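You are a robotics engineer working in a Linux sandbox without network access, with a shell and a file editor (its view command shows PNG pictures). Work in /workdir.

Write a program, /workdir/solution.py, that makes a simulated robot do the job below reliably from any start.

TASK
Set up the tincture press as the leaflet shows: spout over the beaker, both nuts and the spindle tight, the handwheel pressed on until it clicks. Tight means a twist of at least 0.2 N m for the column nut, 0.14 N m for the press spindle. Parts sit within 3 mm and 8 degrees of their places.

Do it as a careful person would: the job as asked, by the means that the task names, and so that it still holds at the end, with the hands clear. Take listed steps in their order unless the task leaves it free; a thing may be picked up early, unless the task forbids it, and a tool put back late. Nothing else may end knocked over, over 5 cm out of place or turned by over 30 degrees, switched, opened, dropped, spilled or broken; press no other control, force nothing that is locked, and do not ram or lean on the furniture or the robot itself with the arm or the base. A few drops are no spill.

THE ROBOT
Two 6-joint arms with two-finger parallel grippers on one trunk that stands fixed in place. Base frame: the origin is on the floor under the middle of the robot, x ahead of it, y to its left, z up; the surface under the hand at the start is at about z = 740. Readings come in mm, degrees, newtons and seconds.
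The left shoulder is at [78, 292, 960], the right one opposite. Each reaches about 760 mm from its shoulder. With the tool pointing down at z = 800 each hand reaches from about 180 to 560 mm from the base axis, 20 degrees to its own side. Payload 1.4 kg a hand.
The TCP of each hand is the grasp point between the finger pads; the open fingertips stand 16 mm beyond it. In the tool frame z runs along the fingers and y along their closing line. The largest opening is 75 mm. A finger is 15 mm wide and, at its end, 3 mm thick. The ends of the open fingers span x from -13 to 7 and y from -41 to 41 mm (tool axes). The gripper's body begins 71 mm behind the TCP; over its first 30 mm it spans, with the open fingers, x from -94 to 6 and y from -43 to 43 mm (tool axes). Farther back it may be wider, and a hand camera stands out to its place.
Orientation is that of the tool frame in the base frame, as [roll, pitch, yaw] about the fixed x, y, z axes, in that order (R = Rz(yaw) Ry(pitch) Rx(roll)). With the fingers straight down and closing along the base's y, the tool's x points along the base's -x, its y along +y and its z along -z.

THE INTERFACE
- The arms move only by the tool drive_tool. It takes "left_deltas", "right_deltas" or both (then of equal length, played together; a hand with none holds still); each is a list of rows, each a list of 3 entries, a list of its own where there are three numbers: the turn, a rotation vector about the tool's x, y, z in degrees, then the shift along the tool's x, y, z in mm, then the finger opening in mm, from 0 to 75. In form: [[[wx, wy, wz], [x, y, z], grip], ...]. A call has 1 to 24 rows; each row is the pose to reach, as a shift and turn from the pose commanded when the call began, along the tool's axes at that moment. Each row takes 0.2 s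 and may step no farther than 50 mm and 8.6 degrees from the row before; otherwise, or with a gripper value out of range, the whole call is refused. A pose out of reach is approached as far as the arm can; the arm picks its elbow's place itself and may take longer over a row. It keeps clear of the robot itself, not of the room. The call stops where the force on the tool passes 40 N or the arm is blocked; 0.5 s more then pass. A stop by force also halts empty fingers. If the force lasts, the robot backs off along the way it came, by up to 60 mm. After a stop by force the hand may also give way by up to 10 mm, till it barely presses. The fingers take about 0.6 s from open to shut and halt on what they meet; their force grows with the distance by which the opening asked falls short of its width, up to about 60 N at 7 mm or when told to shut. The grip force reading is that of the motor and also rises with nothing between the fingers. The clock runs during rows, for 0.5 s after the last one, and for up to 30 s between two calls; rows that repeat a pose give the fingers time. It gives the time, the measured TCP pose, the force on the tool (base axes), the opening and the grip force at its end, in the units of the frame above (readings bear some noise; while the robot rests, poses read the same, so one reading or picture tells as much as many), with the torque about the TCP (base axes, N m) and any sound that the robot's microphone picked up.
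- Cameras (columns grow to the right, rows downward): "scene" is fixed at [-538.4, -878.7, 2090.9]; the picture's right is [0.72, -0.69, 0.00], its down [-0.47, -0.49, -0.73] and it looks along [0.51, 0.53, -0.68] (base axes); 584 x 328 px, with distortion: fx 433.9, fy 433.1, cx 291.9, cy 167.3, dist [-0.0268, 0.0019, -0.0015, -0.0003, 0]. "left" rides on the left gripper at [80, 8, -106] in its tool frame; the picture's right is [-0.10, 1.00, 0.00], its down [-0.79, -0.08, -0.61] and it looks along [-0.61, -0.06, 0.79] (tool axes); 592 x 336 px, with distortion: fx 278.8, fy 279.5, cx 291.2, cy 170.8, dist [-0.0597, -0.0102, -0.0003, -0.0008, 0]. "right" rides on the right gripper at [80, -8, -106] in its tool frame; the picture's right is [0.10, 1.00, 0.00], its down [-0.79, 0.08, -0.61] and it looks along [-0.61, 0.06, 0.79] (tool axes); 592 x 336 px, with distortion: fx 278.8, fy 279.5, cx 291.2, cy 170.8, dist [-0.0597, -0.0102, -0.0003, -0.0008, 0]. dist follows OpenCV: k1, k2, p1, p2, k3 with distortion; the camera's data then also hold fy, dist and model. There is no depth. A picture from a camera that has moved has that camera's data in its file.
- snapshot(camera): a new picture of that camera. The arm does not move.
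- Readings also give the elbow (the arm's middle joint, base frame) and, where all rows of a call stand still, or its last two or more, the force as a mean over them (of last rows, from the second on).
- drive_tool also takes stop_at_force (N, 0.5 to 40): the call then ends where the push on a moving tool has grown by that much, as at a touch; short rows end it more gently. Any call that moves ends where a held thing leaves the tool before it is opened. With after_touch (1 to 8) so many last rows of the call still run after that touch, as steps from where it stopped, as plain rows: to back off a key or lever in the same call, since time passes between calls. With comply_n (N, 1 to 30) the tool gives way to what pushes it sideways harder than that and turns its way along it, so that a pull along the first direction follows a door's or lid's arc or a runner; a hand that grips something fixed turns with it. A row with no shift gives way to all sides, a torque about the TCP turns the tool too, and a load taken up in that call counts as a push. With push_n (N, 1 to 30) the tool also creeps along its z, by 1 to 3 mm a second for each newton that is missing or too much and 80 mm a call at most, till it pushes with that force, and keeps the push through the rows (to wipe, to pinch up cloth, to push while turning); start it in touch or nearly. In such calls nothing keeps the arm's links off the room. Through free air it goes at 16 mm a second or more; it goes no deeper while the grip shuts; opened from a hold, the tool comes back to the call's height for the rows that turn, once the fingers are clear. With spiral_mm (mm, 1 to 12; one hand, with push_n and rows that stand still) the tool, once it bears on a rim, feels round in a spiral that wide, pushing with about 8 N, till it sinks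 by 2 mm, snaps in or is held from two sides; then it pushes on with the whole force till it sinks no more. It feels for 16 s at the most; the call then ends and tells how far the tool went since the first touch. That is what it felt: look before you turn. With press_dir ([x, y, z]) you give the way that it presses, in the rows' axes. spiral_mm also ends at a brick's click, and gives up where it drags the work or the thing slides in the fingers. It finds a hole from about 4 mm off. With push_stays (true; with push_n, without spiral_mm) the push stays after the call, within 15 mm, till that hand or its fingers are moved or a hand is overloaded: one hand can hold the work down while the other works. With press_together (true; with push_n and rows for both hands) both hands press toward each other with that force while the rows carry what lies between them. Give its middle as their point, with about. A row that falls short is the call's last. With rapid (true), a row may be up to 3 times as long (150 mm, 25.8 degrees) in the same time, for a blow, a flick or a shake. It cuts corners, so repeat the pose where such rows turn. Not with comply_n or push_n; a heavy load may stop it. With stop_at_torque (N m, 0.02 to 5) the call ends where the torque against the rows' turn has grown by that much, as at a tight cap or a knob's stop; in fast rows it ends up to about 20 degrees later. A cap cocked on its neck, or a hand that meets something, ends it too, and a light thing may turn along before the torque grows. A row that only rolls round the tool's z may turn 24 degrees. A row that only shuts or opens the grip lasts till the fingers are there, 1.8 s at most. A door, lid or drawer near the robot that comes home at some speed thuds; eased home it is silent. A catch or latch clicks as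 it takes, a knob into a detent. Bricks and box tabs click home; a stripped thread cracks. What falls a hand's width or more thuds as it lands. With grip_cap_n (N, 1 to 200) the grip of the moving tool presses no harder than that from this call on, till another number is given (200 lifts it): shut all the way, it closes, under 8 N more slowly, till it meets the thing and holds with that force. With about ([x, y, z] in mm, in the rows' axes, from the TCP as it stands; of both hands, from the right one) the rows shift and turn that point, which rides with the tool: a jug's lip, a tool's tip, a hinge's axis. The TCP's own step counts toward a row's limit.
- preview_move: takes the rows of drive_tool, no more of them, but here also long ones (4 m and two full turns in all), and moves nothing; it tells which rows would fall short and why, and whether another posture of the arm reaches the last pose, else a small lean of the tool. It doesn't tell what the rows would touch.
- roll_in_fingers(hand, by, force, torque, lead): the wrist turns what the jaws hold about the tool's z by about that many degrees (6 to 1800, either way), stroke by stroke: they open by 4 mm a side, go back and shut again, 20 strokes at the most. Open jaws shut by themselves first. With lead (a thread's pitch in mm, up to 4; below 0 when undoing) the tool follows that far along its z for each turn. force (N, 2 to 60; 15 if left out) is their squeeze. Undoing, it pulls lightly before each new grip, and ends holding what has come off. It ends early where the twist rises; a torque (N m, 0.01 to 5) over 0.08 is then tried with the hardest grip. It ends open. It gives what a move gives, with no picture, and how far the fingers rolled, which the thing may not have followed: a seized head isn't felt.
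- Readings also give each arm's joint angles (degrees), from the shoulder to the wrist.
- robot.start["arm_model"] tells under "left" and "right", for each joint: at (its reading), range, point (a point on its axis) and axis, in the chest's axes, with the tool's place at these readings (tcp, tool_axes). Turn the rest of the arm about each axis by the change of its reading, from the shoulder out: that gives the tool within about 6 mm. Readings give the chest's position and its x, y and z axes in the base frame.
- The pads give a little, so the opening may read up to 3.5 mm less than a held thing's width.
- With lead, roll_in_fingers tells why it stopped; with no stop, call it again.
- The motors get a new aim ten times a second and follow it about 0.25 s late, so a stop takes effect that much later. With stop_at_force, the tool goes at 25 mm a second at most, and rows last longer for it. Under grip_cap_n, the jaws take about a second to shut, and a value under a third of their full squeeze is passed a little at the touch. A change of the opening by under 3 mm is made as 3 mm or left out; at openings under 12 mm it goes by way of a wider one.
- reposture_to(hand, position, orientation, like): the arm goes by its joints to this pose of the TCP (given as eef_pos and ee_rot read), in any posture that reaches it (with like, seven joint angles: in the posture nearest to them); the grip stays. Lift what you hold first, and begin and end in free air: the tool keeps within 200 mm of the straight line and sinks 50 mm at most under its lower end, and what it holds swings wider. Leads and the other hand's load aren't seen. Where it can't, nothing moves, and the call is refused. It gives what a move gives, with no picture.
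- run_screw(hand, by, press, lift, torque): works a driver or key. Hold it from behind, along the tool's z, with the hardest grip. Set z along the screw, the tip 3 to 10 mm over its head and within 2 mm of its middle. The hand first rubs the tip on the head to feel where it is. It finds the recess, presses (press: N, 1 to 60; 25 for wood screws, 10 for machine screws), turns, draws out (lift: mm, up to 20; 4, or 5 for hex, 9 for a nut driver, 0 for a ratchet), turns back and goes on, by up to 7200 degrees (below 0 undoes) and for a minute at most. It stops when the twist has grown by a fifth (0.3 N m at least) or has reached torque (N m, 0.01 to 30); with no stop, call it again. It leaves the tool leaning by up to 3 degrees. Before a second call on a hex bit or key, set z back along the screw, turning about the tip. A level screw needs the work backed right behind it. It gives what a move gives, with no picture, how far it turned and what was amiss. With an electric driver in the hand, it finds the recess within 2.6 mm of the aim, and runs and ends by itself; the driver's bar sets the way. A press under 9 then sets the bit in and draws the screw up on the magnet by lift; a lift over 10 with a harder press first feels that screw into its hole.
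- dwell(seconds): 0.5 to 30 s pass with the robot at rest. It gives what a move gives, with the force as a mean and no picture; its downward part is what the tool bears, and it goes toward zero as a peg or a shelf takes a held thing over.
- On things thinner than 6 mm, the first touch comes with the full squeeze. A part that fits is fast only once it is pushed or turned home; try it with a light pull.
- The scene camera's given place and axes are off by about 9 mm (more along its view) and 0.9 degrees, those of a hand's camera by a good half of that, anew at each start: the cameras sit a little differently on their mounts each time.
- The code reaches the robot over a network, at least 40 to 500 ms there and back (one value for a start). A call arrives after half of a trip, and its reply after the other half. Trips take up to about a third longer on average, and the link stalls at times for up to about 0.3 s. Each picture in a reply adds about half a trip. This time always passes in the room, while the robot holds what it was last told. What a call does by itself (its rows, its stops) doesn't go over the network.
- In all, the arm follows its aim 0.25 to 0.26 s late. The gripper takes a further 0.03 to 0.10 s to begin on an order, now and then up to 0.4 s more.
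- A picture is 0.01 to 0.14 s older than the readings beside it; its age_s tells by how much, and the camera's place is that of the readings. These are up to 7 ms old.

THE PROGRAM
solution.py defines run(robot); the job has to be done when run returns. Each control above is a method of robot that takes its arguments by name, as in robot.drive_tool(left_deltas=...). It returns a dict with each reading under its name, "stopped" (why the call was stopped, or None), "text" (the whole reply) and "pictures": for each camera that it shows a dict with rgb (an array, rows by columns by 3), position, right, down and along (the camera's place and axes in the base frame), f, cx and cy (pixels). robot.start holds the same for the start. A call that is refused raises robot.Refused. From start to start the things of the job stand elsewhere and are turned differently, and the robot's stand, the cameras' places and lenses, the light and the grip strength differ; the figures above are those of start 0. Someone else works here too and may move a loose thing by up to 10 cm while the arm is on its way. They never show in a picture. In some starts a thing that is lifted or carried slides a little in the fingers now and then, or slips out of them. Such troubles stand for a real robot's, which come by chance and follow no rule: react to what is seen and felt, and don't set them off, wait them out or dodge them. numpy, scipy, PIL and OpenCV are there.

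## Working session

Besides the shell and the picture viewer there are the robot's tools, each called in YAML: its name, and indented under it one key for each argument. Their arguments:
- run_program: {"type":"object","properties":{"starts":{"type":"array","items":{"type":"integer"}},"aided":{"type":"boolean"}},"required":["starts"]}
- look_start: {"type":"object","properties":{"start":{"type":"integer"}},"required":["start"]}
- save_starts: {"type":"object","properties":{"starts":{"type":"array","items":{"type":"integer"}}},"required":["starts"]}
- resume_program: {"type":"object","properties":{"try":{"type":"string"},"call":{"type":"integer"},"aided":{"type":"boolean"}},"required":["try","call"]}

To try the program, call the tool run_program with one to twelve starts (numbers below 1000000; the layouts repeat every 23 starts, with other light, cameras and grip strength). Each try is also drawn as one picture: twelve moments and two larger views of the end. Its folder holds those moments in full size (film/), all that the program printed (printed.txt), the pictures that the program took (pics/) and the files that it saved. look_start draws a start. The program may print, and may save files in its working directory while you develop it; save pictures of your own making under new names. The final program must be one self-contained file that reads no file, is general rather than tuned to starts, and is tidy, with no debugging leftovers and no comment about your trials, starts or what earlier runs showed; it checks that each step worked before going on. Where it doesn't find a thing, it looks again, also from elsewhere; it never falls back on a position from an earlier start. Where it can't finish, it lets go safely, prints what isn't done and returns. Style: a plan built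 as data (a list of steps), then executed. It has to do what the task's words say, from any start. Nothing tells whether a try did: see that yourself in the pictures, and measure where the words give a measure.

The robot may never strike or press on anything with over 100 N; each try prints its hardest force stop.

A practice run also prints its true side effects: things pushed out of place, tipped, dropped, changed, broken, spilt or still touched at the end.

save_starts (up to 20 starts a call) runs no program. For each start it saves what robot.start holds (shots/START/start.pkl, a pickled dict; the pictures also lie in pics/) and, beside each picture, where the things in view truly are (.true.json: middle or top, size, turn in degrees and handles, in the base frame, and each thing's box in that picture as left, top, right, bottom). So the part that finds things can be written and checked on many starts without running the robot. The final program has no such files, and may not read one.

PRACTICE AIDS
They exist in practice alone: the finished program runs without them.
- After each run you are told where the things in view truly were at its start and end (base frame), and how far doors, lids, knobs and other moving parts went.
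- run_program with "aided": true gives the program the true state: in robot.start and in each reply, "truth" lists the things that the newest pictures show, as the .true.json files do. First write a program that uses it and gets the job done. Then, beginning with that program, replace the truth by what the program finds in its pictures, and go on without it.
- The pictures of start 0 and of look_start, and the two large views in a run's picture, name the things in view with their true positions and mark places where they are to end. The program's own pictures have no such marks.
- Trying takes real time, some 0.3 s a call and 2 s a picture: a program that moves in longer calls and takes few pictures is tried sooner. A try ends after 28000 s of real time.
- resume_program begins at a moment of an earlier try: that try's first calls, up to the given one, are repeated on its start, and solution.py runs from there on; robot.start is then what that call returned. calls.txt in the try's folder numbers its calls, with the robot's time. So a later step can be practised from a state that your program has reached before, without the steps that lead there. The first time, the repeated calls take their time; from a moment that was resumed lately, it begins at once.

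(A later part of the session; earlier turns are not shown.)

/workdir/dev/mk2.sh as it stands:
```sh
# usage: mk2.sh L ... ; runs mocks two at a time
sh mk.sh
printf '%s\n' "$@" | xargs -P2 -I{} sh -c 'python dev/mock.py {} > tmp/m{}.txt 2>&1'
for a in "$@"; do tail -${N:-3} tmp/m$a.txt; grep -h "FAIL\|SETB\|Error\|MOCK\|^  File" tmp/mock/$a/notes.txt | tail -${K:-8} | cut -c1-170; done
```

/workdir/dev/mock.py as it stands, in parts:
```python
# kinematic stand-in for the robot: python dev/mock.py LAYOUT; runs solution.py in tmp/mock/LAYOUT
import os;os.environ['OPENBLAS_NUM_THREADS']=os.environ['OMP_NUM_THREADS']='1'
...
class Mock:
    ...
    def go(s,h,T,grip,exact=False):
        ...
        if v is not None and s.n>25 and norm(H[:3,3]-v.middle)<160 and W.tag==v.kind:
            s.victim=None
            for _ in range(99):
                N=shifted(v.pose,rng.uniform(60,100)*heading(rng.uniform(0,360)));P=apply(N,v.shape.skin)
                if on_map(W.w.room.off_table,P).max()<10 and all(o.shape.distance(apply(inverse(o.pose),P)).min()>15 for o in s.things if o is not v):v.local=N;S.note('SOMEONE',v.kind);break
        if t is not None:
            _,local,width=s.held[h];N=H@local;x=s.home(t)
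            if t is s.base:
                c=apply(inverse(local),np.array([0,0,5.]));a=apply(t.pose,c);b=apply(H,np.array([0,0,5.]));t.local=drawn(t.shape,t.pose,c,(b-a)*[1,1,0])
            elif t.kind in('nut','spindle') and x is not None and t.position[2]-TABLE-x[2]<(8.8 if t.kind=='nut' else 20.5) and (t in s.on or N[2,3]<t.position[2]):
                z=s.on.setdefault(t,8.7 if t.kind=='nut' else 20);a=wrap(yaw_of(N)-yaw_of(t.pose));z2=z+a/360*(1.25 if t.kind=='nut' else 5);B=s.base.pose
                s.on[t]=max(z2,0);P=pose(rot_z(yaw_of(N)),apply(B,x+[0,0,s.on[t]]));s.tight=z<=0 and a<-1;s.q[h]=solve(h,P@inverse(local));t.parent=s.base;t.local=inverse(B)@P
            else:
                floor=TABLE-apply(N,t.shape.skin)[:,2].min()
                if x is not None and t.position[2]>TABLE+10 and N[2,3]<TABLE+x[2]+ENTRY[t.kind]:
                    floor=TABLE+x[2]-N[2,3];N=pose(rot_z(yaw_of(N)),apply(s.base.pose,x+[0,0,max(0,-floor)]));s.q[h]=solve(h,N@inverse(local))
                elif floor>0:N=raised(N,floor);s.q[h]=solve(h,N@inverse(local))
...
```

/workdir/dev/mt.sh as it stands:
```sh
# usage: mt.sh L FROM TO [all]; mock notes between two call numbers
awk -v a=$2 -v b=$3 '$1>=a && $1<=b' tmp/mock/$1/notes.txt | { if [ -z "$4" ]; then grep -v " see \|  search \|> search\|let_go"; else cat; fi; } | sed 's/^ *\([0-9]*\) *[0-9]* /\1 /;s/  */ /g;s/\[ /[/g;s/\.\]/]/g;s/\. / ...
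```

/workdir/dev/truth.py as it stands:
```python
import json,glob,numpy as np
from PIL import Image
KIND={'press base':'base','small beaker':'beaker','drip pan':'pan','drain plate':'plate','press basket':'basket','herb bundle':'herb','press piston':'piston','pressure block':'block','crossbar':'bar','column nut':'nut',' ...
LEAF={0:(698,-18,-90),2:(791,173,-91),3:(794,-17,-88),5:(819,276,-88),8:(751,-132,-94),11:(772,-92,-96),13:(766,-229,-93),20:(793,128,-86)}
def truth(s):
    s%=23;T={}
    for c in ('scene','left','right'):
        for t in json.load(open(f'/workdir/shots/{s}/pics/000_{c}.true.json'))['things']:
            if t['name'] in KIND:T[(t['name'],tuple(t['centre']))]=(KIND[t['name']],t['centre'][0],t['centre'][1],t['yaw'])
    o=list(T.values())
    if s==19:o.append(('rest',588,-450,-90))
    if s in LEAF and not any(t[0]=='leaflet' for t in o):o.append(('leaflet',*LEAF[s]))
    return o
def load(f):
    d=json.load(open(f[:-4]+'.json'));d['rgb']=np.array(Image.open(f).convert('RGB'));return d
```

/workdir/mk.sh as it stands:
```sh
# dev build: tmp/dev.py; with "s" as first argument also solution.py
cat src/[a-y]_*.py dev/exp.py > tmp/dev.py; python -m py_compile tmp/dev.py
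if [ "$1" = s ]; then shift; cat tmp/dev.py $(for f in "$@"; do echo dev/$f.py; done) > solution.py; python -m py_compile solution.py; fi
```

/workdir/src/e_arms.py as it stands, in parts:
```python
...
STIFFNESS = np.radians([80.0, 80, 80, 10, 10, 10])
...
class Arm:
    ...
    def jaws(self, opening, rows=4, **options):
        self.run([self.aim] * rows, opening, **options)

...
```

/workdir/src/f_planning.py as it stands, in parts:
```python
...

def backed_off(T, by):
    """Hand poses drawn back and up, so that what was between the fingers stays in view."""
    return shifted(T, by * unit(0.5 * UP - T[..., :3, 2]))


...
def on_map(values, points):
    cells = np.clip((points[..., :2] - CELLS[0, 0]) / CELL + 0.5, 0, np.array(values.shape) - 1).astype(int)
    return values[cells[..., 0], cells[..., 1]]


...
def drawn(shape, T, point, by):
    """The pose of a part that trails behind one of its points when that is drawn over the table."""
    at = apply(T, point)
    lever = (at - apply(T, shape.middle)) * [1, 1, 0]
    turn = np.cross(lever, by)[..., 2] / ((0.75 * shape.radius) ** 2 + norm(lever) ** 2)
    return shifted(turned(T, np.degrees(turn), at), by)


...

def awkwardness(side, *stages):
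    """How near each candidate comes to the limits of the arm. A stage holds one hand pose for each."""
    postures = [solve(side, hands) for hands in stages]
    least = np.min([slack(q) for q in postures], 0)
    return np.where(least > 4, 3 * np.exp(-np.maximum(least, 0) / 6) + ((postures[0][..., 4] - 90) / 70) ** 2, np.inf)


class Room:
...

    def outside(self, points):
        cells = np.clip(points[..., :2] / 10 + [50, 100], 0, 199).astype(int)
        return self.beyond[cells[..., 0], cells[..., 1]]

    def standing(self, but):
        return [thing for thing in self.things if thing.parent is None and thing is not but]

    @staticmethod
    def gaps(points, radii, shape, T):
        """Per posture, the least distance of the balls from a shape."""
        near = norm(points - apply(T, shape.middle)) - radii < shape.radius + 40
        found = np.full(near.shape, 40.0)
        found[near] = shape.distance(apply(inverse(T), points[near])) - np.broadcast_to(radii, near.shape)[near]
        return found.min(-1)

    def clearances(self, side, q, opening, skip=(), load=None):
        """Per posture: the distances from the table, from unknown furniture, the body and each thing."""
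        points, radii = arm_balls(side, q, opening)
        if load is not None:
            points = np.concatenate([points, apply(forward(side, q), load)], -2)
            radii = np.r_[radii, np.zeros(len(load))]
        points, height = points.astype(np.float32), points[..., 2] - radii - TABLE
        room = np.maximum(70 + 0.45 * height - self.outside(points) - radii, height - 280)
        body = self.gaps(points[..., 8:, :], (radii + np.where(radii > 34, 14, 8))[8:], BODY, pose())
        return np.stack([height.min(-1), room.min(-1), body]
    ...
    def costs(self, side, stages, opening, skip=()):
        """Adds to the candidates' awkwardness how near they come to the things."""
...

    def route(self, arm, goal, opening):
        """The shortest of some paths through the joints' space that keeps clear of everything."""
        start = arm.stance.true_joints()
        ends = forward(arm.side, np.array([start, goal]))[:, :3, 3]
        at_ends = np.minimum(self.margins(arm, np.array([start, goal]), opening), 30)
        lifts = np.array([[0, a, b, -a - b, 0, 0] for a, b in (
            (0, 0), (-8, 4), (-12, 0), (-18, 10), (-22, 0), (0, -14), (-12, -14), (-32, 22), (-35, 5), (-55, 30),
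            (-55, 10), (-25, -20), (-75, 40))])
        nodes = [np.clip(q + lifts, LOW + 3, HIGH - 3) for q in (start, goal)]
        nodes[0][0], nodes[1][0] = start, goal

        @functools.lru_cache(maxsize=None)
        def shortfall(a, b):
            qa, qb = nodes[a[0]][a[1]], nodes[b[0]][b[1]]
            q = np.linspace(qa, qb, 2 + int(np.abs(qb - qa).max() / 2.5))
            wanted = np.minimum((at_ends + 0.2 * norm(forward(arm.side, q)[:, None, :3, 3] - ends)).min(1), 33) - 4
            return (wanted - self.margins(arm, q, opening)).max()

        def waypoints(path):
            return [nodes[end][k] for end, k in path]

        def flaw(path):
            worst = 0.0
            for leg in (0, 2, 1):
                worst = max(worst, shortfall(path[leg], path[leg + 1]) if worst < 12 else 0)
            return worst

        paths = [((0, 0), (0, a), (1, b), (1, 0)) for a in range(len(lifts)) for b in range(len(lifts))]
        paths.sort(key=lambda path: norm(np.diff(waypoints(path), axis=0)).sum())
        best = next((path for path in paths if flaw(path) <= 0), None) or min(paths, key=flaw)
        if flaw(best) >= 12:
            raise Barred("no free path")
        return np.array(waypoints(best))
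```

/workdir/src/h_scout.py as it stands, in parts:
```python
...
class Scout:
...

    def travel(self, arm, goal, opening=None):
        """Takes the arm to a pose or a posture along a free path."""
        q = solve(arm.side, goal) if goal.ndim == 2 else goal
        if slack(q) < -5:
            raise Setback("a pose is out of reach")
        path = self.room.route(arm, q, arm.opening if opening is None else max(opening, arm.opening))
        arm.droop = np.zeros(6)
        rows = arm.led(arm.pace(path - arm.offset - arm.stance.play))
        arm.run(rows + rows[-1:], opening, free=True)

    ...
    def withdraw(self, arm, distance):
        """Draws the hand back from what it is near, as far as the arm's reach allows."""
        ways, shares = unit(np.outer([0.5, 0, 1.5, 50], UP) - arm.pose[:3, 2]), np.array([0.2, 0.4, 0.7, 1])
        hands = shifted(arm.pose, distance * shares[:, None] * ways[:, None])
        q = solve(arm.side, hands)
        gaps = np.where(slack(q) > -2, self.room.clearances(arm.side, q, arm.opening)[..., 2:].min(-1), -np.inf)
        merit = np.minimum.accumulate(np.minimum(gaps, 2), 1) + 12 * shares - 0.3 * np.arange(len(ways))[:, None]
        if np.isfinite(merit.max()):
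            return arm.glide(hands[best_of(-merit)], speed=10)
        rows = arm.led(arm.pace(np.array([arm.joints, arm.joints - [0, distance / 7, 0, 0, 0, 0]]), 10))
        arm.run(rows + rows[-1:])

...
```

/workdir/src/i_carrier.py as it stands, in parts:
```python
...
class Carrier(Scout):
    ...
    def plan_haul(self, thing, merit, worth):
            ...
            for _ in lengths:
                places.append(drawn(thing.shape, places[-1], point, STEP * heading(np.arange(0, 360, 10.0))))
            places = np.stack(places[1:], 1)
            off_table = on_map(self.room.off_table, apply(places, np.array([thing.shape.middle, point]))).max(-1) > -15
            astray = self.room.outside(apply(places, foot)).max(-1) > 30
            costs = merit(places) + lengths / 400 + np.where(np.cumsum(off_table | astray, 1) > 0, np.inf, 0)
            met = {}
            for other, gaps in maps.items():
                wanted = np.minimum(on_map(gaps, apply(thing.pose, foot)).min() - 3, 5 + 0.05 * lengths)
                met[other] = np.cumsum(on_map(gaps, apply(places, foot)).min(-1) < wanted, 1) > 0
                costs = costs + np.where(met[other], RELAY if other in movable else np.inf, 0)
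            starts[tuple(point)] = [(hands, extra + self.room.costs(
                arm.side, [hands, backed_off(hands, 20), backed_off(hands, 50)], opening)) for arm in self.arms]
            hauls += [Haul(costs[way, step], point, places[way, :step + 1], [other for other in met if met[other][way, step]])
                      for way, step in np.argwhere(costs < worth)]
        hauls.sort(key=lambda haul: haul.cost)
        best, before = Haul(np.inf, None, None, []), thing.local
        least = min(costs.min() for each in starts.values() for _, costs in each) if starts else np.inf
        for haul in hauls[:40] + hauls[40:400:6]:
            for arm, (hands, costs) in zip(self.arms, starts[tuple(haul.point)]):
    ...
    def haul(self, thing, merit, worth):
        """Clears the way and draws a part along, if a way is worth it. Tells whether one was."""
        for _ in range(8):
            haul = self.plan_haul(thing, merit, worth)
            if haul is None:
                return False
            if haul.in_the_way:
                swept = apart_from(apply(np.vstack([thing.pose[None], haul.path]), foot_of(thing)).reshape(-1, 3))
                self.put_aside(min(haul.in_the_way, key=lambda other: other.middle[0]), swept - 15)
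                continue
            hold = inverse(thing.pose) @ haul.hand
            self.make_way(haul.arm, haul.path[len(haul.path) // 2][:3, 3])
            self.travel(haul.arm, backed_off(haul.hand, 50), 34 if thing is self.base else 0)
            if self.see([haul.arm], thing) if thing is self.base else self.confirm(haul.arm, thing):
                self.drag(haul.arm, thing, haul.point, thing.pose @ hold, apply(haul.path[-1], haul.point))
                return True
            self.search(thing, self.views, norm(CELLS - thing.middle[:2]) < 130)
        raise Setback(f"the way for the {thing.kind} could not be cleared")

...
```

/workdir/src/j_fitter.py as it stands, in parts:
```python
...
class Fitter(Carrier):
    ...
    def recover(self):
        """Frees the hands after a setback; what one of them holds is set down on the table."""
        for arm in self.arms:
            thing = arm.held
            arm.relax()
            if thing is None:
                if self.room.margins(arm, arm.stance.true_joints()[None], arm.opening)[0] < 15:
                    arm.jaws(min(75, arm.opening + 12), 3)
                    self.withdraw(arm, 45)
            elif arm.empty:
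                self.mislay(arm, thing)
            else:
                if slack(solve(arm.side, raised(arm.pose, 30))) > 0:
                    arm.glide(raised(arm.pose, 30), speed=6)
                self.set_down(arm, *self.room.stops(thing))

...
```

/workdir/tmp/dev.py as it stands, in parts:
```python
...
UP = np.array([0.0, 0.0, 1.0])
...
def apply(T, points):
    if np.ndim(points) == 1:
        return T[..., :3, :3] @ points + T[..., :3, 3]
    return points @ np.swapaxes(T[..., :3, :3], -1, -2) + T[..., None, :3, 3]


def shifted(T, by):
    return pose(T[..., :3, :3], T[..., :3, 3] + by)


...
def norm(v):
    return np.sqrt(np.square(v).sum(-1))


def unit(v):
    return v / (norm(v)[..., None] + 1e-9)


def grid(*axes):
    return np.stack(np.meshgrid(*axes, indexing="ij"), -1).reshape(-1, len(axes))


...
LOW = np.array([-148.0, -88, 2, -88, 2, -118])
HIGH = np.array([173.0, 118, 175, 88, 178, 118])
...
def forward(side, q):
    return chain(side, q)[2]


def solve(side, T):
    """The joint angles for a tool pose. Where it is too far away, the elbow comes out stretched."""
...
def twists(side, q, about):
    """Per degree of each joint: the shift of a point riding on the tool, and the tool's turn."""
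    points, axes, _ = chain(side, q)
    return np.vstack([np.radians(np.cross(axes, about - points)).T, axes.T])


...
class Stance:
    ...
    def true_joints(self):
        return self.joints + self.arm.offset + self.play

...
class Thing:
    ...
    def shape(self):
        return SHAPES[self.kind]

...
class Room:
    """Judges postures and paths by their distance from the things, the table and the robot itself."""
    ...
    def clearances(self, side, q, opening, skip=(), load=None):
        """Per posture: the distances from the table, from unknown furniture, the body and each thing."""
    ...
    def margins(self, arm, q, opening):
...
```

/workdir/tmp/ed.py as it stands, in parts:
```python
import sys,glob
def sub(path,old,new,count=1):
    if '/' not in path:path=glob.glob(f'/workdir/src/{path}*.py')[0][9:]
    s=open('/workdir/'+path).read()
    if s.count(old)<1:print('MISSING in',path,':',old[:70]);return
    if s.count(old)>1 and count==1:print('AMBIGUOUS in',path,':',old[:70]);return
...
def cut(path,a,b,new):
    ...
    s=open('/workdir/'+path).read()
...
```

View /workdir/tmp/a.png

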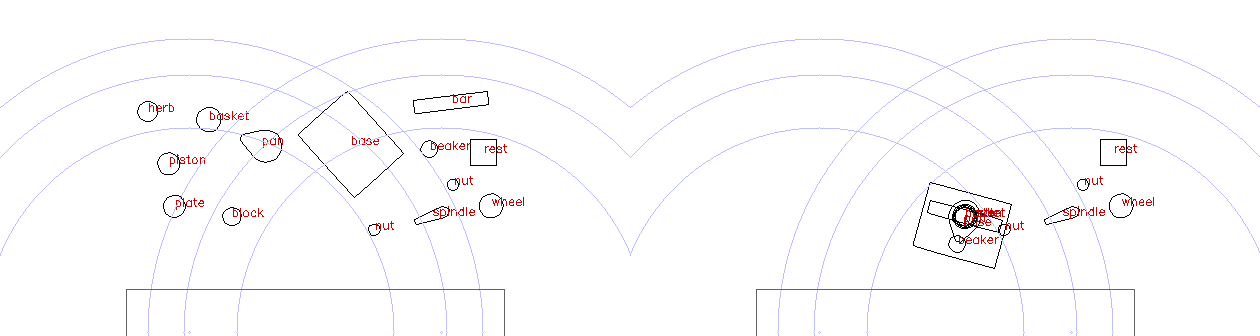

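```bash
cd /workdir/tmp; cat > e10.py <<'EOF'
from ed import *
cut('i_','                wanted = np.minimum(on_map(gaps, apply(thing.pose, foot))','                costs = costs + np.where(met','''                now, gap = on_map(gaps, apply(thing.pose, foot)).min() - 3, on_map(gaps, apply(places, foot)).min(-1)
                met[other] = np.cumsum(gap < np.minimum(now, 8 + 0.07 * lengths), 1) > 0
                met[other] |= (gap < min(now, 0.22 * thing.shape.height)) & (other in movable)
''')
sub('i_','swept - 15)','swept - 15 - thing.shape.height / 7)')
sub('dev/mock.py',"b=apply(H,np.array([0,0,5.]));t.local=drawn(t.shape,t.pose,c,(b-a)*[1,1,0])",
 "b=apply(H,np.array([0,0,5.]));J=twists(h,s.q[h],b)[:3];C=J@(np.degrees(J).T/1000/STIFFNESS[:,None]);F=np.linalg.solve(C,b-a);F*=min(1,6.5/(norm(F[:2])+1e-9));t.local=drawn(t.shape,t.pose,c,(b-a-C@F)*[1,1,0]);s.q[h]=s.q[h]-np.degrees(J).T@F/1000/STIFFNESS")
EOF
python e10.py; cd ..; N=1 K=4 timeout 575 sh dev/mk2.sh 10 8 11 12 13 14 15 16
```

```text
L10 t 1599 calls 752 pics 272 cpu 122 not home: [] 
L8 t 1562 calls 713 pics 251 cpu 149 not home: [] 
L11 t 1653 calls 749 pics 261 cpu 162 not home: [] 
  51   92 SETBACK no free path ['place_base', 'haul', 'travel', 'route']
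  53   96 SETBACK no free path ['place_base', 'haul', 'travel', 'route']
  55  100 SETBACK no free path ['place_base', 'haul', 'travel', 'route']
  57  105 FAILED 1 place_base
L12 t 1682 calls 805 pics 289 cpu 144 not home: [] 
L13 t 1543 calls 738 pics 269 cpu 100 not home: [] 
L14 t 1540 calls 753 pics 266 cpu 82 not home: [] 
 151  247   MOCK touch base basket -2.5
L15 t 1636 calls 806 pics 290 cpu 88 not home: [] 
L16 t 1625 calls 785 pics 273 cpu 113 not home: [] 
```

```bash
cd /workdir; sh dev/mt.sh 11 15 52 | grep -v "confirm\|grasp" | tail -6; cat > tmp/dbg.py <<'EOF'

_route=Room.route
def route(self,arm,goal,opening):
    try:return _route(self,arm,goal,opening)
    except Barred:
        q=np.array([arm.stance.true_joints(),goal]);print('BARRED',q,self.margins(arm,q,opening),self.clearances(arm.side,q,opening),[t.kind for t in self.things],arm.other.joints)
        print([round(float(m)) for m in self.margins(arm,np.linspace(q[0],q[1],20),opening)],flush=True);os._exit(0)
Room.route=route
EOF
cat tmp/dev.py tmp/dbg.py > tmp/dev2.py; SOL=/workdir/tmp/dev2.py python dev/mock.py 11 | tail -6
```

```text
34 put_aside block .
34 take block .
43 set_down R  .
50 > plan_haul haul c3.2 L pt[-72 22 110] pitch60 to[358 -60] way[]
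51 SETBACK no free path ['place_base', 'haul', 'travel', 'route']
51 recover
BARRED [[-20.  -14.  104.4  79.6  89.8   0. ]
 [ 59.1  43.   91.2 -14.2  88.4  -0.9]] [40.  14.3] [[211.2  67.6  40.   40.   40.   40.   40.   40.   40.   40.   40.   40.   40.   40.   40.   40.   40. ]
 [ 80.6  74.3 101.7  40.   40.   40.   40.   40.   14.3  40.   40.   40.   40.   40.   40.   40.   40. ]] ['block', 'plate', 'herb', 'wheel', 'piston', 'base', 'rest', 'pan', 'bar', 'basket', 'nut', 'nut', 'spindle', 'beaker'] [-16.  -14.3 104.4  87.   80.3 -75.8]
[40, 40, 40, 40, 40, 40, 40, 40, 40, 40, 40, 40, 40, 40, 40, 10, -6, -14, -21, 14]
```

```bash
cd /workdir/tmp; cat > e11.py <<'EOF'
from ed import *
cut('f_','        lifts = np.array([[0, a, b','        @functools.lru_cache(maxsize=None)\n        def shortfall','''        nodes = [self.clear_of(arm.side, q) for q in (start, goal)]

''')
sub('f_','for a in range(len(lifts)) for b in range(len(lifts))]','for a in range(len(nodes[0])) for b in range(len(nodes[1]))]')
sub('f_','''    def route(self, arm, goal, opening):''','''    @staticmethod
    def clear_of(side, q):
        """A posture, and others with the hand lifted or drawn back from it."""
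        T = forward(side, q)
        lifted = q + [[0, a, b, -a - b, 0, 0] for a, b in LIFTS]
        back = solve(side, shifted(T, grid([70, 140], [0, 0.5, 1.5]) @ [[1], [0]]
                                   * unit(np.outer([0, 0.5, 1.5] * 2, UP) - T[:3, 2])))
        return np.vstack([q, np.clip(np.vstack([lifted, back]), LOW + 3, HIGH - 3)])

    def route(self, arm, goal, opening):''')
sub('f_','''        back = solve(side, shifted(T, grid([70, 140], [0, 0.5, 1.5]) @ [[1], [0]]
                                   * unit(np.outer([0, 0.5, 1.5] * 2, UP) - T[:3, 2])))
''','''        back = solve(side, np.array([backed_off(T, by, climb) for by in (70, 140) for climb in (0, 0.5, 1.5)]))
''')
sub('f_','''def backed_off(T, by):''','''def backed_off(T, by, climb=0.5):''')
sub('f_','unit(0.5 * UP - T[..., :3, 2])','unit(climb * UP - T[..., :3, 2])')
sub('f_','''def awkwardness(side, *stages):''','''# Turns of the shoulder and the elbow that lift the hand.
LIFTS = ((-8, 4), (-12, 0), (-18, 10), (-22, 0), (0, -14), (-12, -14), (-32, 22), (-35, 5), (-55, 30), (-55, 10),
         (-25, -20), (-75, 40))


def awkwardness(side, *stages):''')
cut('h_','        ways, shares = unit(np.outer','        q = solve(arm.side, hands)','''        shares = np.array([0.2, 0.4, 0.7, 1])
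        hands = np.array([backed_off(arm.pose, distance * shares[:, None], climb) for climb in (0.5, 0, 1.5, 50)])
''')
sub('h_','np.arange(len(ways))','np.arange(len(hands))')
sub('i_','''            starts[tuple(point)] = [(hands, extra + self.room.costs(''','''            extra = extra + self.whim * self.chance.random(len(hands))
            starts[tuple(point)] = [(hands, extra + self.room.costs(''')
EOF
python e11.py; cd ..; N=1 K=4 timeout 578 sh dev/mk2.sh 11 17 18 19 20 21 22 0
```

```text
L11 t 1642 calls 750 pics 269 cpu 147 not home: [] 
  51  101 SETBACK no free path ['place_base', 'haul', 'travel', 'route']
L17 t 1592 calls 770 pics 283 cpu 101 not home: [] 
L18 t 1645 calls 794 pics 287 cpu 106 not home: [] 
 499  953 SETBACK no free path ['screw_on', 'start_thread', 'fetch', 'take', 'travel', 'route']
L19 t 1727 calls 839 pics 300 cpu 126 not home: [] 
L20 t 1507 calls 721 pics 261 cpu 98 not home: [] 
L21 t 1591 calls 778 pics 276 cpu 87 not home: [] 
 270  429 SETBACK the arms cannot get there ['place_base', 'haul', 'put_aside', 'take', 'best']
 276  442 SETBACK the arms cannot get there ['place_base', 'haul', 'put_aside', 'take', 'best']
 278  448 SETBACK the arms cannot get there ['place_base', 'haul', 'put_aside', 'take', 'best']
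 280  453 FAILED 9 place_base
L22 t 1697 calls 793 pics 285 cpu 155 not home: [] 
L0 t 1643 calls 746 pics 259 cpu 179 not home: [] 
```

```bash
cd /workdir; cat > tmp/dbg.py <<'EOF'

_route=Room.route
def route(self,arm,goal,opening):
    try:return _route(self,arm,goal,opening)
    except Barred:
        q=np.array([arm.stance.true_joints(),goal]);print('BARRED',q,self.margins(arm,q,opening),opening,arm.other.joints)
        names=['table','room','body']+[t.kind for t in self.things]
        for k,n in enumerate(self.clear_of(arm.side,goal)):
            qq=np.linspace(goal,n,12);c=self.clearances(arm.side,qq,opening);c[:,1]+=40;m=self.margins(arm,qq,opening);print(k,round(m.min()),round(m[-1]),names[c.min(0).argmin()],end='; ')
        print(flush=True);os._exit(0)
Room.route=route
EOF
cat tmp/dev.py tmp/dbg.py > tmp/dev2.py; for l in 11 18; do (SOL=/workdir/tmp/dev2.py python dev/mock.py $l | tail -3 > tmp/o$l.txt) & done; wait; cat tmp/o11.txt tmp/o18.txt
```

```text
BARRED [[-20.  -14.  104.4  79.6  89.8   0. ]
 [ 59.1  43.   91.2 -14.2  88.4  -0.9]] [40.  14.3] 75.0 [-16.  -14.3 104.4  87.   80.3 -75.8]
0 14 14 base; 1 2 2 base; 2 7 13 base; 3 0 14 base; 4 7 22 base; 5 14 15 base; 6 -4 -2 base; 7 0 36 base; 8 7 40 base; 9 0 40 base; 10 7 40 base; 11 -2 40 base; 12 4 40 base; 13 -4 5 base; 14 -2 4 base; 15 1 8 base; 16 -3 32 base; 17 0 31 base; 18 5 24 base; 
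BARRED [[-16.2 -14.3 104.4  86.   80.8 -67.4]
 [ 44.2  52.8  65.1  35.  103.4  24.4]] [40.  24.1] 48.0 [-20.  -14.  104.4  79.6  89.8  -0. ]
0 24 24 bar; 1 2 2 bar; 2 4 20 bar; 3 0 18 bar; 4 5 40 bar; 5 18 20 bar; 6 10 40 bar; 7 -1 34 bar; 8 4 40 bar; 9 0 40 bar; 10 5 40 bar; 11 9 40 bar; 12 3 40 bar; 13 12 17 bar; 14 12 15 bar; 15 12 15 bar; 16 14 40 bar; 17 14 40 bar; 18 15 40 bar; 
```

```bash
cd /workdir/tmp; cat > e12.py <<'EOF'
from ed import *
sub('f_','return (wanted - self.margins(arm, q, opening)).max()','return ((wanted - self.margins(arm, q, opening)) / (9 + 0.35 * wanted.clip(0))).max()')
sub('f_','if worst < 12 else 0)','if worst < 1 else 0)')
sub('f_','if flaw(best) >= 12:','if flaw(best) >= 1:')
sub('h_','''        path = self.room.route(arm, q, arm.opening if opening is None else max(opening, arm.opening))
''','''        if opening is not None and opening < arm.opening - 10 and self.elbow_room(arm) > 25:
            arm.jaws(opening, 3)
        path = self.room.route(arm, q, max(opening or 0, arm.opening))
''')
sub('h_','''    def travel(self''','''    def elbow_room(self, arm):
        return self.room.margins(arm, arm.stance.true_joints()[None], arm.opening)[0]

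    def travel(self''')
sub('j_','if self.room.margins(arm, arm.stance.true_joints()[None], arm.opening)[0] < 15:','if self.elbow_room(arm) < 15:')
EOF
python e12.py; cd ..; N=1 K=4 timeout 578 sh dev/mk2.sh 11 18; sh mk.sh s
```

```text
L11 t 1711 calls 782 pics 273 cpu 177 not home: [] 
L18 t 1659 calls 797 pics 283 cpu 121 not home: [] 
```

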